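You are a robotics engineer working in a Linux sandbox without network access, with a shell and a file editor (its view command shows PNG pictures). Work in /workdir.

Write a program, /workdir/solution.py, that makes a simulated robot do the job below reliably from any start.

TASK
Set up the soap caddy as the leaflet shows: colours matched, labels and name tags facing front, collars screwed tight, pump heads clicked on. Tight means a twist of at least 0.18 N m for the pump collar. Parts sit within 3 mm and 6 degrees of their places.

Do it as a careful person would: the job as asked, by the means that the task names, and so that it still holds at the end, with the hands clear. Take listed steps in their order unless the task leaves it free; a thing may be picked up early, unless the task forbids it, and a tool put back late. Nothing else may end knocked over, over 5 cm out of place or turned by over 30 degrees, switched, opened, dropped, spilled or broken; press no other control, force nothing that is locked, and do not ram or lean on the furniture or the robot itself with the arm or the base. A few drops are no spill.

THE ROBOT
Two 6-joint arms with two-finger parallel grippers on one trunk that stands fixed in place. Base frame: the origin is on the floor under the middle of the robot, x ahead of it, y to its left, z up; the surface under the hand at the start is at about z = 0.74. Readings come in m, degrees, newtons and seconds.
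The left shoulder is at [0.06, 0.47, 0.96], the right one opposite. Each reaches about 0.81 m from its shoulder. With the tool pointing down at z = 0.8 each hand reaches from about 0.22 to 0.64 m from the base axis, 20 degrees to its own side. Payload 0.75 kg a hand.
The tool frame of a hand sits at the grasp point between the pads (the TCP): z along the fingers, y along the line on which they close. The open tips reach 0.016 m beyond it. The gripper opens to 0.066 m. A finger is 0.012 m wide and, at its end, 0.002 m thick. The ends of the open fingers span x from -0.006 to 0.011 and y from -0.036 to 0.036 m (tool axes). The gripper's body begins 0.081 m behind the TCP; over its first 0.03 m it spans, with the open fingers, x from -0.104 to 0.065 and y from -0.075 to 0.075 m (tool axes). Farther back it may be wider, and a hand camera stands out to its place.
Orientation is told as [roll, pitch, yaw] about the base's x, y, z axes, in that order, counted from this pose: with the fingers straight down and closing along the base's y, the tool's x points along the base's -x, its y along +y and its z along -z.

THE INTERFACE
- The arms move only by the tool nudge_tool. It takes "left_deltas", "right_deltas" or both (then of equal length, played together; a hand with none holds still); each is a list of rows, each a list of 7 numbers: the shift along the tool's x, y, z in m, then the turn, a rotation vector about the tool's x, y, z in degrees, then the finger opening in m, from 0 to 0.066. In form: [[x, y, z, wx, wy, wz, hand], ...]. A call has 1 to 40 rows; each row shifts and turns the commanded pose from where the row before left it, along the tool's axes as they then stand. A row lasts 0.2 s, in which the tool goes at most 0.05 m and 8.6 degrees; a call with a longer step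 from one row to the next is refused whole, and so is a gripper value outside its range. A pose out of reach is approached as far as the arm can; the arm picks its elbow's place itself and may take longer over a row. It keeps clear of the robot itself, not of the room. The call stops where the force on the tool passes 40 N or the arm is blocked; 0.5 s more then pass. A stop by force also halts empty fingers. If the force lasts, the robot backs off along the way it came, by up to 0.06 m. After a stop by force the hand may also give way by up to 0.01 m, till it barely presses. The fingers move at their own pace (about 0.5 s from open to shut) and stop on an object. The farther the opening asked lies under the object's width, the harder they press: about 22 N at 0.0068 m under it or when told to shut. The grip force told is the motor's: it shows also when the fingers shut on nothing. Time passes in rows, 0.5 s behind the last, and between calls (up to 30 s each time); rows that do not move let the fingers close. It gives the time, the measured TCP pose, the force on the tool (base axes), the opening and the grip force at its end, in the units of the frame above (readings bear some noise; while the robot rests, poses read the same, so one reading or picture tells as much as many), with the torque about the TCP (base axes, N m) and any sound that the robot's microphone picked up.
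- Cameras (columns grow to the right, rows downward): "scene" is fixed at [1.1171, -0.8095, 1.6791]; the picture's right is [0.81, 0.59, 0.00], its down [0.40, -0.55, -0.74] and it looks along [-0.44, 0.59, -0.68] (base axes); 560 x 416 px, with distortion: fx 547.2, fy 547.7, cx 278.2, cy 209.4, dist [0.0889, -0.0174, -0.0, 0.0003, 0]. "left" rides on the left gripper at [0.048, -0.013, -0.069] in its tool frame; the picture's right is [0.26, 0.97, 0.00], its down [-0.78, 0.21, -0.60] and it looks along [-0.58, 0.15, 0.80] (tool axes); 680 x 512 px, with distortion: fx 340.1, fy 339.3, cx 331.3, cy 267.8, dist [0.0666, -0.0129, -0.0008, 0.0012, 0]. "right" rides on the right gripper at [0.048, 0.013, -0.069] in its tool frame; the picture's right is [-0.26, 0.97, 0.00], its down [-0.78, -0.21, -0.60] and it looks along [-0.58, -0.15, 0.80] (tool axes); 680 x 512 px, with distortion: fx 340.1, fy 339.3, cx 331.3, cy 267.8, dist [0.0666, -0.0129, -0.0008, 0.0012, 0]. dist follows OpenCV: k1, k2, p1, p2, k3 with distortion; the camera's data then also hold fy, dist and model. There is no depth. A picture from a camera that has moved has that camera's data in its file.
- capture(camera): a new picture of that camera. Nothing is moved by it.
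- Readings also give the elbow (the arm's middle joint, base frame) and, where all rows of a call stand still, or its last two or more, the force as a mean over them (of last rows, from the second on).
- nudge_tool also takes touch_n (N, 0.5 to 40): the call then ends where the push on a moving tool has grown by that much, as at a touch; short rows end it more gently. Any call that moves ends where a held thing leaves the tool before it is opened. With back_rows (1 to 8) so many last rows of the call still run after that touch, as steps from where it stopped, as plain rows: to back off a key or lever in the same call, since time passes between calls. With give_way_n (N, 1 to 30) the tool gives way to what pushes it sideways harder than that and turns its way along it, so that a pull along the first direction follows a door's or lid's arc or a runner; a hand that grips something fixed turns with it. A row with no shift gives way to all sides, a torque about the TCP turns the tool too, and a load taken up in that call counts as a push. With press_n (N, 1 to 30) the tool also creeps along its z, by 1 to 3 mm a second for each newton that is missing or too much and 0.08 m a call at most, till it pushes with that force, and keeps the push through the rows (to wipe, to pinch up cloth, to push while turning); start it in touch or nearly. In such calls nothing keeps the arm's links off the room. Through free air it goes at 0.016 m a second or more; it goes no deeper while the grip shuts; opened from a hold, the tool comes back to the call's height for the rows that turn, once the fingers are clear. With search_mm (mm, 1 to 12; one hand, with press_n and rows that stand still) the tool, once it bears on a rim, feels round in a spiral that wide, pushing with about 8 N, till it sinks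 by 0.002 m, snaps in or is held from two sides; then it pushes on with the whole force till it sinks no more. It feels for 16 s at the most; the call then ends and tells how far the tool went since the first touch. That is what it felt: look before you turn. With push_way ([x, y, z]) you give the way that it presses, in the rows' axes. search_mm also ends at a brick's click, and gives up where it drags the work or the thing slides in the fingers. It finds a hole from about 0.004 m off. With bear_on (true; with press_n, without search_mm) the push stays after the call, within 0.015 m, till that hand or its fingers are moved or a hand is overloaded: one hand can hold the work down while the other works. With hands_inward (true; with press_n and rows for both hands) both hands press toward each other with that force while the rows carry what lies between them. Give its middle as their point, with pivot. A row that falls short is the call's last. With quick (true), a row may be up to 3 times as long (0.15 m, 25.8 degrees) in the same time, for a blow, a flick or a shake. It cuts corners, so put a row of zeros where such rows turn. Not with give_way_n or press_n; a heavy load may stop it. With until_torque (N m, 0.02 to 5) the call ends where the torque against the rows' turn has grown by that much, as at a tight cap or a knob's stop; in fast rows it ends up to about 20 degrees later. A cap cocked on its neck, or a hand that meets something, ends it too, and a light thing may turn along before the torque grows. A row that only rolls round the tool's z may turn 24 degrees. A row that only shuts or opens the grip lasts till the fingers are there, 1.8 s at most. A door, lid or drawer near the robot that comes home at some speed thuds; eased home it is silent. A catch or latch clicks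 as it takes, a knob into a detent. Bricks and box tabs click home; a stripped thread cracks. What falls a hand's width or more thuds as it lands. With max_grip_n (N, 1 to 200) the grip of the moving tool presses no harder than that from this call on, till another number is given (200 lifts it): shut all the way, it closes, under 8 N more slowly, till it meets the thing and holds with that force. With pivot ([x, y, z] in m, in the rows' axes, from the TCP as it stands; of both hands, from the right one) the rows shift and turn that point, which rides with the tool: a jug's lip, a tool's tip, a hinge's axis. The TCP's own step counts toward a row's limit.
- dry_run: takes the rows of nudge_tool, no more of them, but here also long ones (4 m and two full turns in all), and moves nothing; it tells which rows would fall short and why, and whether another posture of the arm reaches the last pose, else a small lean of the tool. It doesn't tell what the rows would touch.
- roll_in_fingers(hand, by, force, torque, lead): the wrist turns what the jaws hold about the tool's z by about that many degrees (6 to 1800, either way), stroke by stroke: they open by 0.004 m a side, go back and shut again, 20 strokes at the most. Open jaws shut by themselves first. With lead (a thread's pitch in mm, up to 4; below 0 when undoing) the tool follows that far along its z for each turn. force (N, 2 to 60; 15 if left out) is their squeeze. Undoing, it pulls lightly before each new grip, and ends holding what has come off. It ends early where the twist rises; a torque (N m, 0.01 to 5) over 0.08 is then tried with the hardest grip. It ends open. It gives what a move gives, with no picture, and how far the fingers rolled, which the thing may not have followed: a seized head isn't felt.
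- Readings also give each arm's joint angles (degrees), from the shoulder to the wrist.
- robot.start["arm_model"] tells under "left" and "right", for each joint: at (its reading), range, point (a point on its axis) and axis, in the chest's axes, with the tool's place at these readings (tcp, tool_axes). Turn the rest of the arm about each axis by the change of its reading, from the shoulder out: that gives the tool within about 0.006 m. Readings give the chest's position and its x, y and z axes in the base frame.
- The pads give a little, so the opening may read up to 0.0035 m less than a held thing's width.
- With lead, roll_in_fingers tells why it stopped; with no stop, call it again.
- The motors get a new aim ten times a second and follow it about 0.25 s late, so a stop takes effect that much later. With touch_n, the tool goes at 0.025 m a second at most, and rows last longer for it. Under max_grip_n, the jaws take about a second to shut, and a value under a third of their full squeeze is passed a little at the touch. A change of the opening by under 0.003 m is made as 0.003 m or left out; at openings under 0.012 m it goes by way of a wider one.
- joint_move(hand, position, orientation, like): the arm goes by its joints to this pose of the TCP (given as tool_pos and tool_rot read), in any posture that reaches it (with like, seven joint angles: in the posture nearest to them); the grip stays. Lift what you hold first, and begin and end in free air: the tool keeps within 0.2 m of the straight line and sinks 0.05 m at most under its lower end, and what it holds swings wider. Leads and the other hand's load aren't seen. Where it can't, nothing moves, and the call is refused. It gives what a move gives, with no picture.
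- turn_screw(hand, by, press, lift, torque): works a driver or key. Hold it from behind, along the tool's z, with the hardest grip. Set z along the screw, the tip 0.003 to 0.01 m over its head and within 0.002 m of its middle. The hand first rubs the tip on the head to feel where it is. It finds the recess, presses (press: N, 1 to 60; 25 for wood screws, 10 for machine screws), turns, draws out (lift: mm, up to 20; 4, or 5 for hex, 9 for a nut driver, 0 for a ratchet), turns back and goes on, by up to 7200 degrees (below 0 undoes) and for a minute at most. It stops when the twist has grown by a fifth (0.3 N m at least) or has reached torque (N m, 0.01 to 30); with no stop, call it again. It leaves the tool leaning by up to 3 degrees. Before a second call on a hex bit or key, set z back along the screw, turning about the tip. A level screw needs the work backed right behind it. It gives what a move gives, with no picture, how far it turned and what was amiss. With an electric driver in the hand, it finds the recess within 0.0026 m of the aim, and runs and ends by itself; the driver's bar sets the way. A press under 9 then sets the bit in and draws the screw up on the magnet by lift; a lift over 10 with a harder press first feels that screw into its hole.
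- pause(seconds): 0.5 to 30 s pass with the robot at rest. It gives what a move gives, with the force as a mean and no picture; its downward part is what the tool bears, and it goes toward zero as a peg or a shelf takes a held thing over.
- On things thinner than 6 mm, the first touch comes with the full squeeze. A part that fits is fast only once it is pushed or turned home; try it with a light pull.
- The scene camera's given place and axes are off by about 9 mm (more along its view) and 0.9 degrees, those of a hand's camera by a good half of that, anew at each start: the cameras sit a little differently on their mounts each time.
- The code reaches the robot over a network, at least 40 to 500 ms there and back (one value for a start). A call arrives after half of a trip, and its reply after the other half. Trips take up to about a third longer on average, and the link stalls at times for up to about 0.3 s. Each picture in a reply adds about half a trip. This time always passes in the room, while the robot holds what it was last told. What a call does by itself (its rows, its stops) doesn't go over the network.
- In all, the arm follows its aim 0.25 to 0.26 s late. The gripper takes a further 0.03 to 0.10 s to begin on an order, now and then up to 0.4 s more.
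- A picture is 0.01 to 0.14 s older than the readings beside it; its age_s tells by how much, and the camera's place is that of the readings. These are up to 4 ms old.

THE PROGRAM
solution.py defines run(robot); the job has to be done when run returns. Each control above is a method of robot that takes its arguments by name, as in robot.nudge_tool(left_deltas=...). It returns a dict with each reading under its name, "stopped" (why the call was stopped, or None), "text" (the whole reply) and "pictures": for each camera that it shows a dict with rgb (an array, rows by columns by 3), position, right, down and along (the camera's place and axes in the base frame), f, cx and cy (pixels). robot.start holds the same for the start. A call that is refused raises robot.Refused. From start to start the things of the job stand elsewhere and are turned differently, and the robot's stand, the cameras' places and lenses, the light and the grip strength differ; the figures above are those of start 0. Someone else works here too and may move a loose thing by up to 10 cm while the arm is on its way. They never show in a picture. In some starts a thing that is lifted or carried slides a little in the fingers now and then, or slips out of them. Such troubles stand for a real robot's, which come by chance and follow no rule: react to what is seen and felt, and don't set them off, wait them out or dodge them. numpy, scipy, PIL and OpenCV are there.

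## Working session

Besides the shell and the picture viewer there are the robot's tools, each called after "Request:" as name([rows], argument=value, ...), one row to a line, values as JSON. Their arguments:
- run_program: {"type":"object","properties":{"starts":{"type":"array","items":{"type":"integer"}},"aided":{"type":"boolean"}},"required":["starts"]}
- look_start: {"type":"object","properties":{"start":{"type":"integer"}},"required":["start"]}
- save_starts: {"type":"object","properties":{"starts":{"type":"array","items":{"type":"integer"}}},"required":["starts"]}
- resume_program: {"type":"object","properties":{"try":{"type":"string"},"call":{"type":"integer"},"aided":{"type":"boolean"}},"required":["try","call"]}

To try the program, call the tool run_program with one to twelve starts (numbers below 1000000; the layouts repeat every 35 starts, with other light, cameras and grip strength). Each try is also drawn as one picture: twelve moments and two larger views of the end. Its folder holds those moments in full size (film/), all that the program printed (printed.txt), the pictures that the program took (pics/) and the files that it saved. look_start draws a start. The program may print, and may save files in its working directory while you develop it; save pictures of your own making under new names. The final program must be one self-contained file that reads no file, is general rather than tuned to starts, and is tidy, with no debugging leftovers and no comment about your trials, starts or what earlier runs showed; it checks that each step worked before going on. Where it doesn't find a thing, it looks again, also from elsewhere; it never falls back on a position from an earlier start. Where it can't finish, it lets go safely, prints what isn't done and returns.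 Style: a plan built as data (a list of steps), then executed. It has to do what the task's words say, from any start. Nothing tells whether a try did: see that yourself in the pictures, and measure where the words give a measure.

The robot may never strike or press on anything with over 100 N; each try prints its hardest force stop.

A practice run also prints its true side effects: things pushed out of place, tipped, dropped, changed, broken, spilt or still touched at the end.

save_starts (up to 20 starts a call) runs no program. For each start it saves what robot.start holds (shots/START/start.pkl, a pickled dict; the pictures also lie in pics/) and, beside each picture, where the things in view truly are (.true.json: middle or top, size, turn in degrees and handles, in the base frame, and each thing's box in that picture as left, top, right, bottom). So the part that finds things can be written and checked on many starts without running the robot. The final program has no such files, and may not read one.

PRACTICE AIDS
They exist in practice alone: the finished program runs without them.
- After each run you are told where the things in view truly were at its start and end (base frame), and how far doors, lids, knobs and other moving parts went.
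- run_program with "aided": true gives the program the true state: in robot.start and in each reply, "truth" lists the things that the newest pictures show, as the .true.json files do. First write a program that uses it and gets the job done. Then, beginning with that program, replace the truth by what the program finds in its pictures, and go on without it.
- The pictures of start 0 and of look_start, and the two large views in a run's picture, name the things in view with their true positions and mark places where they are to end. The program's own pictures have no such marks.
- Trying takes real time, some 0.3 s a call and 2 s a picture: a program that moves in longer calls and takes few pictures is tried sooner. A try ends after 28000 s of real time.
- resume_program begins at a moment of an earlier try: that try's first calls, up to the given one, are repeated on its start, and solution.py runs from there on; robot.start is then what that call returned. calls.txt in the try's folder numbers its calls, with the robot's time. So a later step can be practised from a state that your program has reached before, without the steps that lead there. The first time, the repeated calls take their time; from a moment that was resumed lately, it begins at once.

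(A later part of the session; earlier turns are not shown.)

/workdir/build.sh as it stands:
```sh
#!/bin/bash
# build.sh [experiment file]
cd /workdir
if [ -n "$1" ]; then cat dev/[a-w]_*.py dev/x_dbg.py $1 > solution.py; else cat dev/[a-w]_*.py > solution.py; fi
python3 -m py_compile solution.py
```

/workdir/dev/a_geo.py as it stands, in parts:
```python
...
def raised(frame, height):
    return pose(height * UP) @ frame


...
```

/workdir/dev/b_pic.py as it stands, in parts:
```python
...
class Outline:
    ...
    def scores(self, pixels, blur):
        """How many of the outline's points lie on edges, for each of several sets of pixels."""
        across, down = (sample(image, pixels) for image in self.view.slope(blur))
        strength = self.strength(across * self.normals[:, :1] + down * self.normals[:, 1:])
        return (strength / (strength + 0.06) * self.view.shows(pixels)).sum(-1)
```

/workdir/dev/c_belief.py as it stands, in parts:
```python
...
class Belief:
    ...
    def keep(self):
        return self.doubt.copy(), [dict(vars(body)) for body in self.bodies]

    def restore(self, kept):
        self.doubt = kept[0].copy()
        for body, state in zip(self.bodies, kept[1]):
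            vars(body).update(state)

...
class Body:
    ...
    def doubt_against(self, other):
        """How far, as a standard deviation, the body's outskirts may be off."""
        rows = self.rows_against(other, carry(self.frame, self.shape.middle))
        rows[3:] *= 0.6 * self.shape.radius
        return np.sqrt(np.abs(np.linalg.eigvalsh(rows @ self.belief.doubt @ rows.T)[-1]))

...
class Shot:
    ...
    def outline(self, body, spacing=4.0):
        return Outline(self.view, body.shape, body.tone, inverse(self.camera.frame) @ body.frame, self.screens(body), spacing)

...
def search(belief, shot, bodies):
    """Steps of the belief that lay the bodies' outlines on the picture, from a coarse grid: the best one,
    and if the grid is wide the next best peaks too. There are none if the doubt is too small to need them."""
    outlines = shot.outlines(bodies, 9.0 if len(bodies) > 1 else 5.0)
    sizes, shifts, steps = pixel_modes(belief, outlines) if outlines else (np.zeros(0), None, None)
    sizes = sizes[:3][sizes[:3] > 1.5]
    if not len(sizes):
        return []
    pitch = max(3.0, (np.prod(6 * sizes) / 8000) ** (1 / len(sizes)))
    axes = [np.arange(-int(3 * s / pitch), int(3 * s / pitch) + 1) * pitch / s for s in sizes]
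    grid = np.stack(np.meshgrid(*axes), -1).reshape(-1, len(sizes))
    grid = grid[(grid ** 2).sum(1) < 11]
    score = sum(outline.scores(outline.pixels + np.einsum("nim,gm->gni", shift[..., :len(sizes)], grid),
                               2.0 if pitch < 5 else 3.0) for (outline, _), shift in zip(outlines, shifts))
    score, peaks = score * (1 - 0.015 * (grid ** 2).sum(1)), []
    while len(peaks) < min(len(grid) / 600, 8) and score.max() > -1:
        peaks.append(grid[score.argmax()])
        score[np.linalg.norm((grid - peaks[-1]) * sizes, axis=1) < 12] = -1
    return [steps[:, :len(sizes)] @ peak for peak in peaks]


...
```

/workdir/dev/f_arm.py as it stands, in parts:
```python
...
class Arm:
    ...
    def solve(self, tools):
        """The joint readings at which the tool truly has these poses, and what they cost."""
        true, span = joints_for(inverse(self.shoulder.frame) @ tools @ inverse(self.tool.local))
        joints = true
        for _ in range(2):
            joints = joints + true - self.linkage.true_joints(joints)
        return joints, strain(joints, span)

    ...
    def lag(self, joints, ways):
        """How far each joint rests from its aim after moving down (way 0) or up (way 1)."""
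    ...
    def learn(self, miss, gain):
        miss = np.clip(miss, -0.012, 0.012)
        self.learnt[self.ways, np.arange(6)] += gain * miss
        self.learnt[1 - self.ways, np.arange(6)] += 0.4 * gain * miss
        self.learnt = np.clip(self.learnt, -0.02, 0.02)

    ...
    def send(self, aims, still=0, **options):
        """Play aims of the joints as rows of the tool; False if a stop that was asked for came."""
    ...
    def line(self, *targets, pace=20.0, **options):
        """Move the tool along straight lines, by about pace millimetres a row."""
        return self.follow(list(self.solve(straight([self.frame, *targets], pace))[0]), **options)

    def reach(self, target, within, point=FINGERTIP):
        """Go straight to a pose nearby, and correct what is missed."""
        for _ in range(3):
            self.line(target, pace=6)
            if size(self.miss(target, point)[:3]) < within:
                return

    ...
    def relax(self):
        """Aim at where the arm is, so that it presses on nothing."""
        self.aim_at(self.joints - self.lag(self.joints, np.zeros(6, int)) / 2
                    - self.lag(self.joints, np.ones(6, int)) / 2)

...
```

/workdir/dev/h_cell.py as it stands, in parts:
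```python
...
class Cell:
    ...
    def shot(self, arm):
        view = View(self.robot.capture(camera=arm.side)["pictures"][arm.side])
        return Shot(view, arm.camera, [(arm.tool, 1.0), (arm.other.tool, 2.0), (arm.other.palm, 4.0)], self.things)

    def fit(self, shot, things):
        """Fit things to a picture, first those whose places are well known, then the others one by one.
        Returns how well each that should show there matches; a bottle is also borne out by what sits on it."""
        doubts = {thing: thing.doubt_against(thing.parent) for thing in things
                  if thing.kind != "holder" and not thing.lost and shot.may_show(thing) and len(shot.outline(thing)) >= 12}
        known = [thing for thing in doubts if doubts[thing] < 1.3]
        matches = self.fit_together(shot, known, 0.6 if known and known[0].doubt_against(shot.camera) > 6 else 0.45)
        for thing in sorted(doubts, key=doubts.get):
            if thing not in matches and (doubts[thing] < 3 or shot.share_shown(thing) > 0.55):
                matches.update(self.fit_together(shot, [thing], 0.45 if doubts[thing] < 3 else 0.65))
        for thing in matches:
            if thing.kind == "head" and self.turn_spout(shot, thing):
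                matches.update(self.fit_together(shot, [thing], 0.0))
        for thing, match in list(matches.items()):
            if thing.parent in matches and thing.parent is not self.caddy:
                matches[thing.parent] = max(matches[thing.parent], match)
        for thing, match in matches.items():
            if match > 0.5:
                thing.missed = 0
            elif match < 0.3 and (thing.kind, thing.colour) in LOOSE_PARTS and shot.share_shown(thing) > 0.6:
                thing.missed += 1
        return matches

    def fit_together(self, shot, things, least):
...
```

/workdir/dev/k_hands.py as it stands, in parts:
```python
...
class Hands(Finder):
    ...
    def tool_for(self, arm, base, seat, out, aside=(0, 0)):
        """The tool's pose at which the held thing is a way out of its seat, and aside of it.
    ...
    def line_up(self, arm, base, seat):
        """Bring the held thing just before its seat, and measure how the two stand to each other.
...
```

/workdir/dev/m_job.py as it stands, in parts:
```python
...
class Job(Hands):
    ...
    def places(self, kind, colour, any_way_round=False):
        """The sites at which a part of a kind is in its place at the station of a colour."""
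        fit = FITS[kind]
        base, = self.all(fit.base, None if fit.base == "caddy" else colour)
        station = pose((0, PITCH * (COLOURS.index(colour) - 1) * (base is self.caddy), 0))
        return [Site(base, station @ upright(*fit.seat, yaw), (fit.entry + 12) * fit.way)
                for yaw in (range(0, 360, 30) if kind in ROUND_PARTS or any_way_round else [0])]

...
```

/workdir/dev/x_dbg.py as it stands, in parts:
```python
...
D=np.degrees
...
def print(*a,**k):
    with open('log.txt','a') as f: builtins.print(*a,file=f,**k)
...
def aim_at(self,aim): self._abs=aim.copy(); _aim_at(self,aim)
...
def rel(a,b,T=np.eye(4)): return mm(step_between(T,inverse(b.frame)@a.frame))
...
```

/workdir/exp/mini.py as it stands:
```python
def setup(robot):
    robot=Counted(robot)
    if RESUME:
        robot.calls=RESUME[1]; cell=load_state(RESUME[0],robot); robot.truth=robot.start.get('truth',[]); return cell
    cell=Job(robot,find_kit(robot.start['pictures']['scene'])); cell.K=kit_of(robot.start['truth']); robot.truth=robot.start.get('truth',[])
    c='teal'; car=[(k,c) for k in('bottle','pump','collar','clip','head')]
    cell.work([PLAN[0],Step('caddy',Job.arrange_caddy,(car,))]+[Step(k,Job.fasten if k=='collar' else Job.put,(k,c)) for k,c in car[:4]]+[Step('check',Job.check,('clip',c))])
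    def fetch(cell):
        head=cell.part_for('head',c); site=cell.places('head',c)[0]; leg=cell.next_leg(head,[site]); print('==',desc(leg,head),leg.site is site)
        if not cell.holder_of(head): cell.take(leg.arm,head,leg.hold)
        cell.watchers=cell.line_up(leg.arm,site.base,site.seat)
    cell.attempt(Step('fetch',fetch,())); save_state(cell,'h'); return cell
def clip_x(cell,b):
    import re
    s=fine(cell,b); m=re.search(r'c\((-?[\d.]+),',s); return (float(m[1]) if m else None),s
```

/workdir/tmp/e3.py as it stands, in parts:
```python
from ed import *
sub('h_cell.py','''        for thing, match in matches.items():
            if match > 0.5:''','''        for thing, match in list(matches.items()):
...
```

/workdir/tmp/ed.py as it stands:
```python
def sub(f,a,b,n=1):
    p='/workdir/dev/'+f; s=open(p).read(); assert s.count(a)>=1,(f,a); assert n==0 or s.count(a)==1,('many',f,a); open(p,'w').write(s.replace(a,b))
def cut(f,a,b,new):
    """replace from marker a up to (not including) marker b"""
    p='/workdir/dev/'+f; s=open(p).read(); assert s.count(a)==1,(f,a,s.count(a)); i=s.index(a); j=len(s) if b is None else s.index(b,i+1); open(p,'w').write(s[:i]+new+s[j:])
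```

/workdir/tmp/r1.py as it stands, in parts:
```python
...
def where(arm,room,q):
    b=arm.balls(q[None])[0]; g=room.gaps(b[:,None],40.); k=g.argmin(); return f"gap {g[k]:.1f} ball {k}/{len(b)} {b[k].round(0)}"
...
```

```bash
cd /workdir && cp -r dev dev_bak7 && cd tmp && cat > p1.py <<'E'
from ed import *
sub('c_belief.py','''    sizes = sizes[:3][sizes[:3] > 1.5]
    if not len(sizes):
        return []
    pitch = max(3.0, (np.prod(6 * sizes) / 8000) ** (1 / len(sizes)))''','''    sizes = np.array([size for size, least in zip(sizes, (1.5, 1.5, 1.5, 4)) if size > least])
    if not len(sizes):
        return []
    pitch = max(3.0, (np.prod(6 * sizes) / (8000 if len(sizes) < 4 else 50000)) ** (1 / len(sizes)))''')
sub('c_belief.py','''    score = sum(outline.scores(outline.pixels + np.einsum("nim,gm->gni", shift[..., :len(sizes)], grid),
                               2.0 if pitch < 5 else 3.0) for (outline, _), shift in zip(outlines, shifts))
''','''    score = np.concatenate([sum(outline.scores(outline.pixels + np.einsum("nim,gm->gni", shift[..., :len(sizes)], part),
                                               2.0 if pitch < 5 else 3.0) for (outline, _), shift in zip(outlines, shifts))
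                            for part in np.array_split(grid, len(grid) // 8000 + 1)])
''')
sub('c_belief.py','[size for size, least in zip(sizes, (1.5, 1.5, 1.5, 4)) if size > least]','[each for each, least in zip(sizes, (1.5, 1.5, 1.5, 4)) if each > least]')
E
python3 p1.py && time python3 fl.py 10 '062_*' 064_start206 2>&1 | cut -c1-220 | tail -50
```

```text
062_start179 right BAD [-33. -65. -21.  -2.   1.   2.] [-8. -7. -7.  1. -1.  0.] {'tray': 0.81, 'leaflet': 0.0}
062_start197 right BAD [12. -2.  9. -0.  7.  0.] [18.  1.  9.  0.  3. -0.] {'tray': 0.82, 'leaflet': 0.92}
{('right', 'ok'): 128, ('left', 'ok'): 130, ('right', 'BAD'): 2}
real	3m20.610s
user	6m2.321s
sys	0m27.348s
```

```bash
cd /workdir/tmp && cat > p2.py <<'E'
from ed import *
sub('h_cell.py','''        matches = self.fit_together(shot, known, 0.6 if known and known[0].doubt_against(shot.camera) > 6 else 0.45)
''','''        is_unsure, kept = known and known[0].doubt_against(shot.camera) > 6, self.belief.keep()
        matches = self.fit_together(shot, known, 0.6 if is_unsure else 0.45)
        if is_unsure and max((matches[thing] for thing in known if thing.kind == "tray"), default=1) < 0.65:
            self.belief.restore(kept)
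            return {}
''')
E
python3 p2.py; cd ..; grep -a "^SAVED" runs/064_start*/log.txt; sed -n 1,75p dev/j_holds.py
```

```text
runs/064_start177/log.txt:SAVED h call 287
runs/064_start179/log.txt:SAVED h call 252
runs/064_start180/log.txt:SAVED h call 279
runs/064_start183/log.txt:SAVED h call 280
runs/064_start188/log.txt:SAVED h call 254
runs/064_start206/log.txt:SAVED h call 215


# ---------------------------------------------------------------------- choosing an arm and a hold

ALL_ROUND, WEAK_COST = range(0, 360, 15), 3.0
Grip = namedtuple("Grip", "point azimuths width depth cost", defaults=(0.0,))
GRIPS = {
    "pocket": [Grip((0, y, CADDY_TOP), ALL_ROUND, 0.0, 19) for y in (-7, 0, 7)],
    "tag": [Grip((0, 0, 30), (0, 180), 44.0, 4), Grip((0, 0, 30), (90, 270), 4.2, 4)],
    "bottle": [Grip((0, 0, 112.5), ALL_ROUND, 23.4, 3)],
    "pump": [Grip((0, 0, 122), ALL_ROUND, 13.2, 4)],
    "collar": [Grip((0, 0, 9), ALL_ROUND, 31.0, 4)],
    "clip": [Grip((0, 0, 8), (0, 180), 21.8, 3),
             Grip((-1.5, 0, 8), [a + b for a in (0, 180) for b in (-45, -32, -20, 20, 32, 45)], 25.5, 4, WEAK_COST),
             Grip((6.7, 3.1, 8), (70, 250), 38.4, 4, WEAK_COST), Grip((6.7, -3.1, 8), (110, 290), 38.4, 4, WEAK_COST)],
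    "head": [Grip((0, 0, 9), [a + b for a in (0, 180) for b in range(-30, 31, 15)], 23.6, 4),
             Grip((0, 0, 9), (45, 135, 225, 315), 23.6, 4, 1.0)],
}
HOVER, APPROACH = 35.0, 60.0
RELAY_COST, PASS_COST, DEAR = 2.0, 3.5, 10.0
STROKE_STEP, STROKE_OPENING, CADDY_GYRATION = 5, 42.0, 68.0
Hold = namedtuple("Hold", "tool point width opening cost is_weak", defaults=(False,))
Leg = namedtuple("Leg", "arm hold site cost passes", defaults=((),))


class Site(namedtuple("Site", "base seat way")):
    """A thing's pose on a base (or in the world), and the straight way by which it leaves, in its own axes."""

    @property
    def frame(self):
        return self.base.frame @ self.seat if self.base else self.seat


def hold_at(point, axes, width, depth, cost, is_weak=False):
    """A hold in a thing's frame: the point between the pads lies at a depth behind the fingers' tips."""
    return Hold(pose(point - axes @ (FINGERTIP - depth * UP), axes), np.array(point), width,
                min(width + 18, 60) if width else 0, cost, is_weak)


HOLDS = {kind: [hold_at(point, leaning(lean, azimuth, camera_up), width, depth,
                        cost + (lean / (35 if kind == "bottle" and not camera_up else 60)) ** 2, cost >= WEAK_COST)
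                for point, azimuths, width, depth, cost in grips
                for azimuth, lean, camera_up in itertools.product(azimuths, range(0, 73, 6), (False, True))]
         for kind, grips in GRIPS.items()}
PASSING_HOLDS = [hold_at((0, 0, 18) - axes[:, 2] * (0, 14, 10), axes, 4.2, 4, 0)
                 for axes in (leaning(lean, 90, False) for lean in range(90, 271, 30))]


def hold_costs(arm, room, holds, sites, checked=True):
    """What it costs an arm to have a thing at each site with each hold; endless where it can't.
    A weak hold will do on open ground only. The hand may graze the margin round its balls at a price."""
    stops = np.array([[site.frame, site.frame @ pose(site.way), raised(site.frame, HOVER)] for site in sites])
    joints, costs = arm.solve(stops[:, None] @ np.array([hold.tool for hold in holds])[:, None])
    twist = np.ptp(joints, axis=2).max(-1)
    costs = np.where(twist < 1.2, costs.max(-1) + 0.5 * twist ** 2, np.inf) + [hold.cost for hold in holds]
    costs[np.ix_([site.base is not None for site in sites], [hold.is_weak for hold in holds])] = np.inf
    openings = np.array([hold.opening for hold in holds])
    for opening in set(openings) if checked else ():
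        pairs = np.argwhere(np.isfinite(costs) & (openings == opening))
        for batch in np.array_split(pairs, len(pairs) // 500 + 1) if len(pairs) else ():
            balls = arm.balls(joints[tuple(batch.T)][:, :2].reshape(-1, 6), opening)
            links, hand = [room.gaps(part, enough).reshape(-1, 2).min(1)
                           for part, enough in zip(np.split(balls, [LINK_BALLS], axis=1), (12.0, 0.5))]
            costs[tuple(batch.T)] += np.where(np.minimum(links, hand + 1.3) < 0, np.inf,
                                              0.03 * (12 - links) ** 2 + (0.5 - hand) ** 2)
    return costs


def thinned(choices, most):
    """Of an arm's holds that can be used and differ in azimuth alone, keep the cheapest few."""
    kept = []
    for arm, holds, costs in choices:
        counts, picks = Counter(), []
        for k in np.argsort(costs)[:np.isfinite(costs).sum()]:
            sort = (holds[k].width, *holds[k].tool[2, :3].round(2))
```

```bash
cd /workdir && (echo "RESUME=('/workdir/runs/064_start183/h.pkl',280)"; cat exp/mini.py; cat <<'E'
PLANS=[(0.7,(1.8,0))]*8+[(0.7,(0,1.8)),(0.7,(0,-1.8))]*2+[(4,(-1.5,0))]*6+[(4,(1.8,0))]*10
def short(f): return f[f.find('B('):]
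def run(robot):
    cell=setup(robot); site=cell.places('head','teal')[0]; b,seat=site.base,site.seat
    arm=next(a for a in cell.arms.values() if a.held); head=arm.held; P=head.local[:3,3]; arm.relax(); cell.line_up(arm,b,seat); x0,f0=clip_x(cell,b); print('TRIAL0',f0)
    T=lambda out,a=(0,0): cell.tool_for(arm,b,seat,out,a)
    for pace,a in PLANS:
            arm.line(T(30,a),pace=6); arm.reach(T(20.6,a),1.2,P); r0=rel(head,b,seat)[:3]; x0,f0=clip_x(cell,b)
            arm.line(T(11,a),pace=pace,free=False); r1=rel(head,b,seat)[:3]; x1,f1=clip_x(cell,b)
            if r1[2]<12.8: arm.line(T(r1[2],(0,0)),pace=.5,free=False)
            arm.line(raised(arm.frame,8),pace=.7,free=False)
            c=lambda f:f[f.find('c('):f.find('h(')]
            print('TRIAL',pace,a,r0.round(1),r1.round(1),c(f0),'->',short(f1))
            if x1 is None or x1>5: return
E
) > exp/e65.py && ./build.sh exp/e65.py
```

```text
(no output)
```

Request:
resume_program(try="064_start183", call=280, aided=true)

```text
start 183: the program ran to its end; ended at 841 s after 112 calls; force stops 0; side effects: sc head0 is still touched; picture: runs/065_start183/film.png
truly, at the start (base frame, m): square pump bottle middle [0.531, -0.251, 0.803], turned 98.0 degrees; name tag middle [0.626, -0.165, 0.762], turned 90.0 degrees; dip tube pump middle [0.505, 0.257, 0.819], turned 90.0 degrees; lock clip middle [0.709, -0.334, 0.75], turned 90.0 degrees; square pump bottle middle [0.531, -0.166, 0.803], turned 84.0 degrees; name tag middle [0.627, -0.335, 0.762], turned 90.0 degrees; dip tube pump middle [0.505, 0.329, 0.819], turned 90.0 degrees; lock clip middle [0.709, -0.249, 0.75], turned 90.0 degrees; square pump bottle middle [0.532, -0.336, 0.803], turned 94.0 degrees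; name tag middle [0.627, -0.25, 0.762], turned 90.0 degrees; dip tube pump middle [0.504, 0.401, 0.819], turned 90.0 degrees; lock clip middle [0.708, -0.164, 0.75], turned 90.0 degrees; pump collar middle [0.603, 0.245, 0.752], turned 90.0 degrees; press-on pump head middle [0.696, 0.249, 0.754], turned 105.0 degrees; pump collar middle [0.62, 0.35, 0.752], turned 63.0 degrees; press-on pump head middle [0.695, 0.328, 0.754], turned 80.0 degrees
truly, at the end (base frame, m): square pump bottle middle [0.519, -0.031, 0.807], turned 92.0 degrees; name tag middle [0.626, -0.165, 0.762], turned 90.0 degrees; dip tube pump middle [0.519, -0.031, 0.827], turned 157.0 degrees; lock clip middle [0.806, -0.018, 0.75], turned -75.0 degrees; square pump bottle middle [0.531, -0.166, 0.803], turned 84.0 degrees; name tag middle [0.627, -0.335, 0.762], turned 90.0 degrees; dip tube pump middle [0.505, 0.329, 0.819], turned 90.0 degrees; lock clip middle [0.709, -0.249, 0.75], turned 90.0 degrees; square pump bottle middle [0.532, -0.336, 0.803], turned 94.0 degrees; name tag middle [0.627, -0.25, 0.762], turned 90.0 degrees; dip tube pump middle [0.504, 0.401, 0.819], turned 90.0 degrees; lock clip middle [0.708, -0.164, 0.75], turned 90.0 degrees; pump collar middle [0.519, -0.031, 0.864], turned -37.0 degrees; press-on pump head middle [0.539, -0.028, 0.915], turned 90.0 degrees; pump collar middle [0.62, 0.35, 0.752], turned 63.0 degrees; press-on pump head middle [0.695, 0.328, 0.754], turned 80.0 degrees
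```

```bash
cd /workdir; grep -ah "^TRIAL" runs/065*/log.txt | cut -c7-200
```

```text
 FINE B(-50.6,-69.9) c(0.3,0.8,124 y1) h(-0.3,1.0,153 y-1 t1)
0.7 (1.8, 0) [ 3.3  0.1 23.9] [ 2.  -0.7  8.7] c(0.3,0.8,124 y1)  -> B(-49.6,-69.9) c(0.3,-0.2,124 y0) h(0.7,-1.0,145 y-2 t3)
0.7 (1.8, 0) [ 1.4  0.5 19.6] [ 2.2  0.5 13.4] c(0.3,0.6,124 y1 t1)  -> B(-49.6,-69.9 t1) c(0.3,0.6,124 y1 t1) h(1.7,1.0,144 y-2 t3)
0.7 (1.8, 0) [ 1.9 -0.5 20.9] [1.4 0.5 8. ] c(0.3,0.6,124 y1)  -> B(-50.6,-69.9) c(0.3,0.6,124 y1) h(1.7,-0.0,144 y-2 t3)
0.7 (1.8, 0) [ 1.   2.1 16.6] [0.6 0.9 8.1] c(0.3,1.6,124 y1 t1)  -> B(-50.6,-69.9) c(0.3,1.6,124 y1) h(0.7,1.0,144 y-2 t4)
0.7 (1.8, 0) [ 2.1 -0.5 22.4] [ 3.  -0.9  7.4] c(1.3,0.6,124 y1 t1)  -> B(-49.6,-69.9 t1) c(1.3,-0.4,124 y1 t1) h(1.7,-1.0,143 y-2 t2)
0.7 (1.8, 0) [ 2.   0.3 21.3] [ 1.8 -0.5  7.5] c(1.3,0.6,124 y1 t1)  -> B(-50.6,-69.9) c(1.3,0.6,124 y1) h(1.7,-0.0,143 y-2 t3)
0.7 (1.8, 0) [ 2.  -0.5 22.3] [ 1.8 -0.5  8.9] c(1.3,-0.4,124 y1 t1)  -> B(-49.6,-69.9) c(0.3,0.6,124 y1) h(1.7,-0.0,144 y-2 t3)
0.7 (1.8, 0) [-1.   2.3 15.3] [ 1.4 -0.3  8.2] c(-0.7,1.7,124 y1 t1)  -> B(-49.6,-69.9) c(0.3,-0.4,124 y1) h(0.7,-1.0,144 y-2 t3)
0.7 (0, 1.8) [ 0.3  1.1 22.6] [ 0.4  2.8 10.4] c(0.3,0.6,124 y1 t1)  -> B(-50.6,-68.9 t1) c(0.3,2.6,124 y1 t1) h(0.7,2.0,145 y-2 t3)
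0.7 (0, -1.8) [-1.5 -0.8 21.4] [ 1.3 -0.2  9.9] c(-0.7,-0.3,124 y1 t1)  -> B(-49.6,-69.9) c(-0.7,0.7,124 y1) h(0.7,-0.0,144 y-2 t3)
0.7 (0, 1.8) [-0.1  1.3 20.9] [0.9 3.4 9.9] c(-0.7,0.7,124 y1)  -> B(-50.6,-68.9 t1) c(0.3,2.6,124 y1 t1) h(1.7,2.0,145 y-2 t3)
0.7 (0, -1.8) [-1.4 -1.8 24.3] [ 0.6 -2.2 11.5]  -> B(-50.6,-70.9 t1) h(0.7,-1.0,147 y-2 t3)
```

```bash
cd /workdir && sed -i 's/arm.line(T(11,a),pace=pace/arm.line(T(11 if pace>2 else 12.7,a),pace=pace/; s/if x1 is None or x1>5: return/if x1 is None or x1>5 or r1[2]<8.7: return/; s/^PLANS=.*/PLANS=[(0.7,(1.8,0))]*10+[(0.7,(0,1.8)),(0.7,(0,-1.8))]*2+[(4,(-1.5,0))]*6+[(4,(1.8,0))]*10/' exp/e65.py && ./build.sh exp/e65.py
```

```text
(no output)
```

Request:
resume_program(try="064_start183", call=280, aided=true)

```text
start 183: the program ran to its end; ended at 1069 s after 248 calls; force stops 0; side effects: sc head0 is still touched; picture: runs/066_start183/film.png
truly, at the start (base frame, m): square pump bottle middle [0.531, -0.251, 0.803], turned 98.0 degrees; name tag middle [0.626, -0.165, 0.762], turned 90.0 degrees; dip tube pump middle [0.505, 0.257, 0.819], turned 90.0 degrees; lock clip middle [0.709, -0.334, 0.75], turned 90.0 degrees; square pump bottle middle [0.531, -0.166, 0.803], turned 84.0 degrees; name tag middle [0.627, -0.335, 0.762], turned 90.0 degrees; dip tube pump middle [0.505, 0.329, 0.819], turned 90.0 degrees; lock clip middle [0.709, -0.249, 0.75], turned 90.0 degrees; square pump bottle middle [0.532, -0.336, 0.803], turned 94.0 degrees; name tag middle [0.627, -0.25, 0.762], turned 90.0 degrees; dip tube pump middle [0.504, 0.401, 0.819], turned 90.0 degrees; lock clip middle [0.708, -0.164, 0.75], turned 90.0 degrees; pump collar middle [0.603, 0.245, 0.752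], turned 90.0 degrees; press-on pump head middle [0.696, 0.249, 0.754], turned 105.0 degrees; pump collar middle [0.62, 0.35, 0.752], turned 63.0 degrees; press-on pump head middle [0.695, 0.328, 0.754], turned 80.0 degrees
truly, at the end (base frame, m): square pump bottle middle [0.519, -0.031, 0.807], turned 91.0 degrees; name tag middle [0.626, -0.165, 0.762], turned 90.0 degrees; dip tube pump middle [0.52, -0.031, 0.827], turned 156.0 degrees; lock clip middle [0.527, -0.031, 0.878], turned 93.0 degrees; square pump bottle middle [0.531, -0.166, 0.803], turned 84.0 degrees; name tag middle [0.627, -0.335, 0.762], turned 90.0 degrees; dip tube pump middle [0.505, 0.329, 0.819], turned 90.0 degrees; lock clip middle [0.709, -0.249, 0.75], turned 90.0 degrees; square pump bottle middle [0.532, -0.336, 0.803], turned 94.0 degrees; name tag middle [0.627, -0.25, 0.762], turned 90.0 degrees; dip tube pump middle [0.504, 0.401, 0.819], turned 90.0 degrees; lock clip middle [0.708, -0.164, 0.75], turned 90.0 degrees; pump collar middle [0.519, -0.031, 0.864], turned -38.0 degrees; press-on pump head middle [0.542, -0.042, 0.941], turned 90.0 degrees; pump collar middle [0.62, 0.35, 0.752], turned 63.0 degrees; press-on pump head middle [0.695, 0.328, 0.754], turned 80.0 degrees
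```

```bash
cd /workdir; grep -ah "^TRIAL" runs/066*/log.txt | cut -c7-200
```

```text
 FINE B(-50.6,-69.9) c(0.3,0.8,124 y1) h(-0.3,1.0,155 y-1 t1)
0.7 (1.8, 0) [ 2.6  0.2 21.3] [ 1.9  0.3 11.7] c(0.3,0.8,124 y1)  -> B(-49.6,-69.9) c(0.3,0.8,124 y1) h(0.7,-0.0,147 y-1 t2)
0.7 (1.8, 0) [ 1.6 -1.  21.6] [ 3.1  2.  15.3] c(0.3,0.8,124 y1)  -> B(-50.6,-69.9) c(0.3,0.8,124 y1) h(3.7,2.0,152 y-1 t2)
0.7 (1.8, 0) [ 2.5  0.5 19.9] [ 2.4  0.1 15.8] c(0.3,0.8,124 y1)  -> B(-50.6,-69.9) c(0.3,0.8,124 y1) h(2.7,-0.0,153 y-1 t2)
0.7 (1.8, 0) [ 1.1  0.8 17.8] [ 2.  -0.4 16.2] c(0.3,0.8,124 y1)  -> B(-50.6,-69.9) c(0.3,0.8,124 y1) h(2.7,-0.0,153 y-1 t2)
0.7 (1.8, 0) [ 3.1 -0.1 23.2] [ 2.   0.2 13. ] c(0.3,0.8,124 y1)  -> B(-50.6,-69.9) c(0.3,0.8,124 y1) h(2.7,-0.0,150 y-1 t3)
0.7 (1.8, 0) [ 4.3 -2.7 27.5] [ 3.8 -2.4 20.4] c(0.3,0.8,124 y1)  -> B(-50.6,-69.9) c(0.3,0.8,124 y1) h(3.7,-2.0,157 y-1 t2)
0.7 (1.8, 0) [ 2.9 -0.  22.8] [ 2.7 -2.9 17.9] c(0.3,0.8,124 y1)  -> B(-50.6,-69.9) c(0.3,0.8,124 y1) h(2.7,-3.0,155 y-1 t2)
0.7 (1.8, 0) [ 4.  -3.7 28.4] [ 3.7 -2.3 15.9] c(0.3,0.8,124 y1)  -> B(-50.6,-69.9) c(0.3,0.8,124 y1) h(3.7,-2.0,153 y-1 t2)
0.7 (1.8, 0) [ 2.3 -1.1 25. ] [ 3.9 -2.  14.3] c(1.3,0.8,124 y1)  -> B(-50.6,-69.9) c(1.3,0.8,124 y1) h(3.7,-2.0,151 y-1 t2)
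0.7 (1.8, 0) [ 3.4 -2.3 26.4] [ 4.  -1.9 16.6] c(1.3,0.8,124 y1)  -> B(-50.6,-69.9) c(1.3,0.8,124 y1) h(3.7,-1.0,153 y-1 t2)
0.7 (0, 1.8) [-0.   0.2 22.8] [ 2.3  0.7 17. ] c(1.3,0.8,124 y1)  -> B(-50.6,-69.9) c(1.3,0.6,124 y2) h(2.7,1.0,154 y-1 t2)
0.7 (0, -1.8) [ 1.9 -5.7 26.2] [ 0.9 -5.8 19.4] c(1.3,0.6,124 y2)  -> B(-50.6,-69.9) c(1.3,0.6,124 y2) h(1.7,-6.0,156 y-1 t2)
0.7 (0, 1.8) [ 3.3 -2.6 28.7] [ 2.4 -2.8 22.7] c(1.3,0.6,124 y2)  -> B(-50.6,-69.9) c(1.3,0.6,124 y2) h(2.7,-2.0,160 y-1 t1)
0.7 (0, -1.8) [ 1.6 -5.3 25.2] [ 3.8 -5.8 25.5] c(1.3,0.6,124 y2)  -> B(-50.6,-69.9) c(1.3,0.6,124 y2) h(3.7,-5.0,162 y-1 t2)
4 (-1.5, 0) [ 2.9 -4.4 31.5] [ 2.8 -3.6 21.3] c(1.3,0.6,124 y2)  -> B(-50.6,-69.9) c(1.3,0.6,124 y2) h(2.7,-3.3,158 y0 t2)
4 (-1.5, 0) [ 0.4 -1.8 25.8] [ 1.6 -2.7 20. ] c(1.3,0.6,124 y2)  -> B(-50.6,-69.9) c(1.3,0.6,124 y2) h(1.7,-2.2,157 y0 t2)
4 (-1.5, 0) [ 2.4 -4.2 35.5] [ 2.5 -2.3 19.3] c(1.3,0.6,124 y2)  -> B(-50.6,-69.9) c(1.3,0.6,124 y2) h(2.7,-2.3,156 y0 t2)
4 (-1.5, 0) [ 2.4 -5.  32.3] [ 1.9 -4.6 23.2] c(1.3,0.6,124 y2)  -> B(-50.6,-69.9) c(1.3,0.6,124 y2) h(1.7,-4.0,160 y-1 t2)
4 (-1.5, 0) [ 1.4 -3.6 30.2] [ 1.5 -3.3 20.1] c(1.3,0.6,124 y2)  -> B(-50.6,-69.9) c(1.3,0.6,124 y2) h(1.7,-3.0,157 y-1 t2)
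4 (-1.5, 0) [ 0.8 -3.1 25.1] [ 1.2 -3.3 18.4] c(1.3,0.6,124 y2)  -> B(-50.6,-69.9) c(1.3,0.6,124 y2) h(1.7,-3.2,155 y0 t2)
4 (1.8, 0) [ 2.6 -2.4 24.6] [ 5.5 -5.6 26.3] c(1.3,-0.4,124 y2)  -> B(-50.6,-69.9) c(1.3,-0.4,124 y2) h(5.7,-5.0,163 y-1 t1)
4 (1.8, 0) [ 3.3 -3.  26.2] [ 4.3 -5.2 24.5] c(1.3,-0.4,124 y2)  -> B(-50.6,-69.9) c(1.3,-0.4,124 y2) h(4.7,-4.0,161 y-1 t2)
4 (1.8, 0) [ 5.6 -5.1 34.5] [ 5.6 -4.5 23.6] c(1.3,-0.4,124 y2)  -> B(-50.6,-69.9) c(1.3,-0.4,124 y2) h(5.7,-4.3,160 y0 t2)
4 (1.8, 0) [ 5.9 -4.7 32.9] [ 6.1 -4.5 17.2] c(1.3,-0.4,124 y2)  -> B(-50.6,-69.9) c(1.3,-0.4,124 y2) h(6.7,-4.3,154 y0 t2)
4 (1.8, 0) [ 5.1 -4.6 27.5] [ 6.  -4.4 23.1] c(1.3,-0.4,124 y2)  -> B(-50.6,-69.9) c(1.3,-0.4,124 y2) h(6.7,-4.3,160 y0 t1)
4 (1.8, 0) [ 5.4 -4.7 28.2] [ 5.2 -4.9 19.7] c(1.3,-0.4,124 y2)  -> B(-50.6,-69.9) c(1.3,-0.4,124 y2) h(5.7,-4.0,157 y-1 t2)
4 (1.8, 0) [ 4.3 -5.7 28. ] [ 5.  -4.5 19.6] c(1.3,-0.4,124 y2)  -> B(-50.6,-69.9) c(1.3,-0.4,124 y2) h(5.7,-4.3,156 y0 t2)
4 (1.8, 0) [ 4.7 -5.6 28.2] [ 4.3 -5.  18.3] c(1.3,-0.4,124 y2)  -> B(-50.6,-69.9) c(1.3,-0.4,124 y2) h(4.7,-5.0,155 y-1 t2)
4 (1.8, 0) [ 4.  -5.8 28.5] [ 4.6 -6.1 22.9] c(1.3,-0.4,124 y2)  -> B(-50.6,-69.9) c(1.3,-0.4,124 y2) h(4.7,-6.0,160 y-1 t1)
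4 (1.8, 0) [ 3.4 -6.3 26.9] [ 5.  -6.4 20.5] c(1.3,-0.4,124 y2)  -> B(-50.6,-69.9) c(1.3,-0.4,124 y2) h(5.7,-6.0,157 y-1 t1)
```

```bash
cd /workdir && (echo "RESUME=('/workdir/runs/064_start183/h.pkl',280)"; cat exp/mini.py; cat <<'E'
def step_to(self,target,gain=.6):
    joints=self.solve(target)[0]; moving=np.abs(joints-self.joints)>np.radians(0.01)
    self.ways=np.where(moving,joints>self.joints,self.ways).astype(int); t=self.reply['time']
    self.aim_at(joints-self.lag(joints,self.ways)); self.learn((self.joints-joints)*moving,gain)
    return self.reply['time']-t
def run(robot):
    cell=setup(robot); site=cell.places('head','teal')[0]; b,seat=site.base,site.seat
    arm=next(a for a in cell.arms.values() if a.held); head=arm.held; P=head.local[:3,3]; print('L',D(arm.learnt).round(2).tolist()); arm.relax()
    T=lambda out,a=(0,0): cell.tool_for(arm,b,seat,out+20,a); rng=np.random.default_rng(0)
    E=lambda out,a=(0,0): (rel(head,b,seat)[:3]-(*a,out+20)).round(1)
    for k in range(8):
        a=rng.normal(size=2)*1.5; arm.line(T(42,a),pace=20); arm.line(T(22,a),pace=8); out=[E(22,a)]; ts=[]
        for z in (20,18,16,14,12,10): ts.append(step_to(arm,T(z))); out.append(E(z))
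        print('ABS',*out,np.round(ts,1)[:2],D(arm.learnt).round(2)[:,:3].tolist())
    for k in range(6):
        a=rng.normal(size=2)*1.5; arm.line(T(42,a),pace=20); arm.line(T(22,a),pace=8); out=[E(22,a)]
        for z in (20,20,20,20): step_to(arm,T(z)); out.append(E(z))
        print('REP',*out)
    for k in range(6):
        arm.relax(); a=rng.normal(size=2)*1.5; arm.line(T(42,a),pace=20); arm.line(T(22,a),pace=8); out=[E(22,a)]
        for z in (20,18,16,14,12,10): arm.line(T(z)); out.append(E(z))
        print('ROW',*out)
E
) > exp/e67.py && ./build.sh exp/e67.py
```

```text
(no output)
```

Request:
resume_program(try="064_start183", call=280, aided=false)

```text
start 183: the program ran to its end; ended at 837 s after 155 calls; force stops 0; side effects: sc head0 is still touched; sc head0 does not stay where it was left; picture: runs/067_start183/film.png
truly, at the start (base frame, m): square pump bottle middle [0.531, -0.251, 0.803], turned 98.0 degrees; name tag middle [0.626, -0.165, 0.762], turned 90.0 degrees; dip tube pump middle [0.505, 0.257, 0.819], turned 90.0 degrees; lock clip middle [0.709, -0.334, 0.75], turned 90.0 degrees; square pump bottle middle [0.531, -0.166, 0.803], turned 84.0 degrees; name tag middle [0.627, -0.335, 0.762], turned 90.0 degrees; dip tube pump middle [0.505, 0.329, 0.819], turned 90.0 degrees; lock clip middle [0.709, -0.249, 0.75], turned 90.0 degrees; square pump bottle middle [0.532, -0.336, 0.803], turned 94.0 degrees; name tag middle [0.627, -0.25, 0.762], turned 90.0 degrees; dip tube pump middle [0.504, 0.401, 0.819], turned 90.0 degrees; lock clip middle [0.708, -0.164, 0.75], turned 90.0 degrees; pump collar middle [0.603, 0.245, 0.752], turned 90.0 degrees; press-on pump head middle [0.696, 0.249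, 0.754], turned 105.0 degrees; pump collar middle [0.62, 0.35, 0.752], turned 63.0 degrees; press-on pump head middle [0.695, 0.328, 0.754], turned 80.0 degrees
truly, at the end (base frame, m): square pump bottle middle [0.519, -0.031, 0.807], turned 91.0 degrees; name tag middle [0.626, -0.165, 0.762], turned 90.0 degrees; dip tube pump middle [0.519, -0.031, 0.827], turned 156.0 degrees; lock clip middle [0.526, -0.03, 0.878], turned 92.0 degrees; square pump bottle middle [0.531, -0.166, 0.803], turned 84.0 degrees; name tag middle [0.627, -0.335, 0.762], turned 90.0 degrees; dip tube pump middle [0.505, 0.329, 0.819], turned 90.0 degrees; lock clip middle [0.709, -0.249, 0.75], turned 90.0 degrees; square pump bottle middle [0.532, -0.336, 0.803], turned 94.0 degrees; name tag middle [0.627, -0.25, 0.762], turned 90.0 degrees; dip tube pump middle [0.504, 0.401, 0.819], turned 90.0 degrees; lock clip middle [0.708, -0.164, 0.75], turned 90.0 degrees; pump collar middle [0.519, -0.031, 0.864], turned -38.0 degrees; press-on pump head middle [0.534, -0.031, 0.924], turned 91.0 degrees; pump collar middle [0.62, 0.35, 0.752], turned 63.0 degrees; press-on pump head middle [0.695, 0.328, 0.754], turned 80.0 degrees
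```

```bash
cd /workdir; grep -ahE "^(ABS|REP|ROW|L )" runs/067*/log.txt | cut -c1-250
```

```text
L [[-0.06, 0.46, -0.18, 0.12, 0.73, 0.41], [-0.04, -0.0, -0.67, -0.47, 0.85, 0.13]]
ABS [ 0.7  1.1 -2.6] [ 0.2  0.2 -1.2] [ 1.6  1.1 -2.5] [-0.4 -0.5 -1.5] [-0.  -0.1  0.1] [ 0.1  0.7 -0.6] [-0.   0.5 -0.5] [1.1 1. ] [[0.03, 0.22, 0.57], [0.02, -0.11, 0.01]]
ABS [ 0.4  0.  -1.6] [ 0.  -0.3  2.1] [0.4 0.  2.5] [-1.1 -1.   0.9] [-1.  -0.5  0.6] [-0.5 -0.9  0.7] [-0.3 -0.7 -0.2] [1.1 1. ] [[0.07, 0.14, 0.85], [0.03, -0.26, -0.01]]
ABS [ 0.1  0.2 -0.8] [-0.4  0.5 -0.8] [ 0.   0.4 -0.6] [ 0.4  0.4 -0.9] [-0.5 -0.6 -1.6] [0.4 0.2 0. ] [-0.4  0.9  1. ] [1.  1.1] [[0.06, 0.1, 0.61], [-0.02, -0.09, -0.06]]
ABS [ 1.7  1.1 -0.8] [-1.1  0.7 -1.4] [-0.7 -0.5 -0.5] [-0.2 -0.1  1.1] [ 0.2 -0.6  1.5] [0.6 0.1 0.9] [-1.  -0.3 -3.6] [1. 1.] [[0.03, 0.1, 0.37], [-0.02, -0.03, 0.2]]
ABS [-1.2  1.2 -0.6] [-0.1  0.3  1. ] [ 0.9 -0.9  3.8] [ 0.2  0.4 -3.9] [-0.2 -0.5 -4. ] [-0.3 -0.9  2.9] [-0.3 -0.8  1.3] [1.  1.1] [[0.04, 0.18, 0.64], [-0.03, -0.11, 0.01]]
ABS [ 0.1 -0.6 -0.2] [-0.8  0.4 -2. ] [0.  0.7 1.4] [-0.3 -0.1  0.6] [-0.2 -0.6  1.3] [ 0.2 -0.5  0.7] [-0.1  0.5 -0.8] [1.1 1. ] [[0.07, 0.19, 0.26], [-0.01, -0.2, 0.02]]
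ABS [ 0.5  1.3 -1.9] [-0.1  0.3 -0.6] [0.3 0.1 1.2] [0.7 0.1 1.3] [-0.4 -0.4 -1.6] [-0.7 -0.6 -1. ] [0.1 0.3 1. ] [1.1 1. ] [[0.08, 0.16, 0.25], [-0.0, -0.14, -0.06]]
ABS [ 0.1  0.6 -1.4] [ 0.4 -0.1 -1.4] [-0.  -0.4 -0.9] [-0.2 -0.4  2.1] [0.3 0.1 1.8] [ 0.5  0.5 -0.3] [-0.2 -0.1 -1. ] [1. 1.] [[-0.01, 0.06, 0.05], [-0.05, -0.1, 0.07]]
REP [-0.4  1.2 -4.8] [-0.5  0.2  0.9] [-0.3  0.8 -0.9] [ 0.1 -0.2 -0.9] [ 0.1 -0.2 -0.5]
REP [ 1.  -0.3  2.5] [0.6 0.4 2.5] [-1.   0.8 -2.6] [ 0.5 -0.7 -0.8] [ 0.   0.5 -0.4]
REP [ 0.7 -0.6  5.2] [0.3 0.6 1. ] [-0.1  0.3 -2.4] [-0.7  0.2 -1.6] [-0.1  0.  -1.1]
REP [-0.3  1.8 -1.7] [-0.4  0.1 -0.9] [ 0.8 -0.6 -0.5] [ 0.7 -0.2  0.3] [-0.6 -0.3 -0.1]
REP [ 0.2  0.2 -2.7] [-0.7  0.3 -0.5] [-0.9 -0.1  0.9] [ 0.2 -0.7  0.2] [ 0.3 -0.1 -0.4]
REP [-2.1 -0.4 -2.4] [-0.3  1.2 -0.5] [1.4 0.  4.4] [ 0.3 -0.7  1.7] [-0.3 -0.2 -1.5]
ROW [ 0.2  1.2 -1.3] [0.  0.7 0.1] [-0.4  0.6 -0.9] [ 0.2  0.2 -0.5] [ 0.5 -0.   3.6] [-0.2 -2.1  7. ] [-0.2 -0.9 -0.6]
ROW [-0.4  0.2 -3.7] [ 0.9  0.2 -1.5] [ 0.  -0.3  0.4] [-0.6 -0.5 -1.3] [-0.6  0.7 -2.7] [0.3 0.7 0.4] [ 0.1 -0.3  1.3]
ROW [-1.9 -1.1  1.6] [-0.1 -0.5 -2.8] [ 0.   0.3 -0.7] [ 0.6 -0.8  1.2] [ 0.3 -0.8  0.2] [ 0.1  0.4 -0.3] [-0.3  1.  -2. ]
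ROW [-1.3  1.5 -5.9] [-0.3  1.5 -2.3] [0.4 0.2 3.5] [-0.3  0.1  0.2] [ 0.3 -0.6 -0.2] [-0.7 -1.3  3.1] [ 0.6 -1.4  2.6]
ROW [-0.   0.1 -5.9] [-0.1 -0.6 -2.7] [-1.   0.2 -1. ] [-1.1  1.6 -3.7] [ 0.3 -2.2  5.1] [ 0.6 -0.   0.7] [ 0.8 -0.   2.5]
ROW [ 1.  -0.5  0.9] [ 0.4 -0.1 -0. ] [-0.7  1.3 -2. ] [-0.6  1.1  0.3] [-0.2  1.   0.1] [-0.   0.2 -0.4] [ 1.3 -1.2 -0.5]
```

```bash
cd /workdir && (echo "RESUME=('/workdir/runs/064_start183/h.pkl',280)"; cat exp/mini.py; cat <<'E'
def run(robot):
    cell=setup(robot); site=cell.places('head','teal')[0]; b,seat=site.base,site.seat
    arm=next(a for a in cell.arms.values() if a.held); head=arm.held; arm.relax()
    T=lambda out,a=(0,0): cell.tool_for(arm,b,seat,out+20,a)
    q=lambda out,a=(0,0): arm.solve(T(out,a))[0]
    def show(n): print('DR',n,(rel(head,b,seat)-(0,0,40,0,0,0)).round(1),D(arm.joints-arm.aim).round(2))
    def path(a,b_,n): return [a+(b_-a)*(k+1)/n for k in range(n)]
    lo,hi=q(20),q(40)
    def ref():
        arm.aim_at(hi); arm.aim_at(lo); show('abs')
    for n,still in((3,1),(3,0),(28,1)):
        ref()
        for k in range(12):
            arm.send(path(lo,hi,n),still=still); arm.send(path(hi,lo,n),still=still)
            if k%2: show(f'{n} {still} {k}')
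    ref(); far=q(100,(-30,-100))+np.radians([0,0,0,20,10,40])
    for k in range(6):
        arm.send(path(lo,hi,1)+path(hi,far,8)); arm.send(path(far,hi,8)); arm.send(path(hi,lo,3),still=1); show(f'far {k}')
    ref()
    for k in range(12):
        arm.send([],still=1); arm.send([],still=1)
        if k%4==3: arm.send(path(lo,hi,3),still=1); arm.send(path(hi,lo,3),still=1); show(f'still {k}')
    print('DR',arm.reply['text'])
E
) > exp/e68.py && ./build.sh exp/e68.py
```

```text
(no output)
```

Request:
resume_program(try="064_start183", call=280, aided=true)

```text
start 183: the program crashed; ended at 917 s after 99 calls; force stops 0; side effects: sc head0 is still touched; picture: runs/068_start183/film.png
truly, at the start (base frame, m): square pump bottle middle [0.531, -0.251, 0.803], turned 98.0 degrees; name tag middle [0.626, -0.165, 0.762], turned 90.0 degrees; dip tube pump middle [0.505, 0.257, 0.819], turned 90.0 degrees; lock clip middle [0.709, -0.334, 0.75], turned 90.0 degrees; square pump bottle middle [0.531, -0.166, 0.803], turned 84.0 degrees; name tag middle [0.627, -0.335, 0.762], turned 90.0 degrees; dip tube pump middle [0.505, 0.329, 0.819], turned 90.0 degrees; lock clip middle [0.709, -0.249, 0.75], turned 90.0 degrees; square pump bottle middle [0.532, -0.336, 0.803], turned 94.0 degrees; name tag middle [0.627, -0.25, 0.762], turned 90.0 degrees; dip tube pump middle [0.504, 0.401, 0.819], turned 90.0 degrees; lock clip middle [0.708, -0.164, 0.75], turned 90.0 degrees; pump collar middle [0.603, 0.245, 0.752], turned 90.0 degrees; press-on pump head middle [0.696, 0.249, 0.754], turned 105.0 degrees; pump collar middle [0.62, 0.35, 0.752], turned 63.0 degrees; press-on pump head middle [0.695, 0.328, 0.754], turned 80.0 degrees
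truly, at the end (base frame, m): square pump bottle middle [0.519, -0.031, 0.807], turned 91.0 degrees; name tag middle [0.626, -0.165, 0.762], turned 90.0 degrees; dip tube pump middle [0.519, -0.031, 0.827], turned 156.0 degrees; lock clip middle [0.527, -0.03, 0.878], turned 92.0 degrees; square pump bottle middle [0.531, -0.166, 0.803], turned 84.0 degrees; name tag middle [0.627, -0.335, 0.762], turned 90.0 degrees; dip tube pump middle [0.505, 0.329, 0.819], turned 90.0 degrees; lock clip middle [0.709, -0.249, 0.75], turned 90.0 degrees; square pump bottle middle [0.532, -0.336, 0.803], turned 94.0 degrees; name tag middle [0.627, -0.25, 0.762], turned 90.0 degrees; dip tube pump middle [0.504, 0.401, 0.819], turned 90.0 degrees; lock clip middle [0.708, -0.164, 0.75], turned 90.0 degrees; pump collar middle [0.519, -0.031, 0.864], turned -38.0 degrees; press-on pump head middle [0.534, -0.038, 0.949], turned 91.0 degrees; pump collar middle [0.62, 0.35, 0.752], turned 63.0 degrees; press-on pump head middle [0.695, 0.328, 0.754], turned 80.0 degrees
Traceback (most recent call last):
  File "solution.py", line 2581, in run
    ref()
    ~~~^^
  File "solution.py", line 2572, in ref
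    arm.aim_at(hi); arm.aim_at(lo); show('abs')
    ~~~~~~~~~~^^^^
  File "solution.py", line 2437, in aim_at
    def aim_at(self,aim): self._abs=aim.copy(); _aim_at(self,aim)
                                                ~~~~~~~^^^^^^^^^^
  File "solution.py", line 989, in aim_at
    raise Trouble(f"the {self.side} arm is far from where it should be")
<run_path>.Trouble: the left arm is far from where it should be
```

```bash
cd /workdir; grep -ahE "^DR" runs/068*/log.txt | cut -c1-250
```

```text
DR abs [ -2.4   0.8 -14.5   1.1   1.1  -0.2] [-0.06  1.05  0.27 -0.32  0.2   0.16]
DR 3 1 1 [-0.7  0.3 -9.3  0.7  0.8 -0.1] [ 0.04  1.   -0.45 -0.4   0.52  0.28]
DR 3 1 3 [-0.4  0.7 -9.1  0.8  0.8  0. ] [ 0.04  1.06 -0.62 -0.31  0.72  0.23]
DR 3 1 5 [-0.3  0.9 -9.6  0.8  0.7  0.1] [ 0.04  1.05 -0.5  -0.21  0.62  0.08]
DR 3 1 7 [ -1.    1.6 -13.5   1.1   0.9   0. ] [ 0.04  1.09  0.06 -0.21  0.33  0.06]
DR 3 1 9 [-0.2  0.6 -8.9  0.8  0.7  0.2] [ 0.02  1.13 -0.76 -0.21  0.8   0.06]
DR 3 1 11 [ -1.8   2.2 -15.8   1.3   1.1   0. ] [ 0.01  1.13  0.31 -0.15  0.35  0.04]
DR abs [ -0.9   1.  -10.9   1.    0.9   0.1] [ 0.01  1.12 -0.44 -0.23  0.7   0.07]
DR 3 0 1 [ -0.6   1.1 -10.6   1.    0.9   0.1] [ 0.03  1.13 -0.49 -0.23  0.71  0.08]
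DR 3 0 3 [ -1.2   2.3 -16.    1.3   1.    0.2] [ 0.03  1.17  0.32 -0.03  0.24 -0.14]
DR 3 0 5 [ -1.7   2.2 -15.4   1.3   1.1   0. ] [ 0.02  1.17  0.16 -0.21  0.47  0.08]
DR 3 0 7 [ -1.2   1.7 -13.9   1.2   1.    0.1] [ 0.03  1.14  0.01 -0.17  0.43  0.04]
DR 3 0 9 [ -0.8   1.  -10.3   1.    0.9  -0. ] [ 0.05  1.09 -0.5  -0.34  0.74  0.27]
DR 3 0 11 [ -0.8   1.2 -11.2   1.    0.9   0.1] [ 0.03  1.12 -0.39 -0.23  0.67  0.12]
DR abs [ -0.7   1.1 -10.4   1.    0.9   0.1] [ 0.04  1.11 -0.5  -0.26  0.75  0.15]
DR 28 1 1 [ -0.9   1.8 -13.5   1.2   0.9   0.1] [ 0.04  1.14 -0.03 -0.13  0.44  0.04]
DR 28 1 3 [ -1.    1.9 -14.1   1.2   1.    0.1] [ 0.04  1.14  0.06 -0.11  0.4  -0.03]
DR 28 1 5 [ -0.4   1.5 -10.3   1.    0.9   0.1] [ 0.06  1.11 -0.54 -0.22  0.81  0.15]
DR 28 1 7 [ -1.    2.1 -13.7   1.2   1.    0.1] [ 0.06  1.18 -0.12 -0.2   0.61  0.08]
DR 28 1 9 [ -1.3   2.2 -14.8   1.3   1.    0.1] [ 0.04  1.14  0.17 -0.12  0.4  -0.03]
DR 28 1 11 [ -0.8   2.2 -13.5   1.2   0.9   0.2] [ 0.05  1.11  0.02 -0.04  0.46 -0.08]
DR abs [ -0.9   1.4 -11.9   1.1   0.9   0.1] [ 0.03  1.13 -0.3  -0.22  0.65  0.06]
DR far 0 [ -2.    2.3 -25.    2.    1.5  -0.3] [ 0.06  1.94  0.31 -0.32  0.15  0.48]
DR far 1 [-0.1 -7.1 10.5  3.9  2.7 -0.7] [ -0.34  20.21 -43.4   -3.12  27.08   7.92]
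DR far 2 [ 2.1 -5.4 14.3  3.6  2.5 -0.5] [ -0.1   19.98 -43.56  -3.11  27.11   7.97]
DR far 3 [ 1.6 -6.3 12.9  3.9  2.3 -0.8] [ -0.25  20.13 -43.59  -2.9   27.01   8.13]
DR far 4 [ 1.7 -4.6 16.   4.3  2.1 -1. ] [ -0.25  19.83 -43.58  -2.63  27.4    8.65]
DR far 5 [ 0.8 -6.8 14.3  3.6  2.5 -0.8] [ -0.24  19.94 -43.48  -3.19  27.03   8.04]
```

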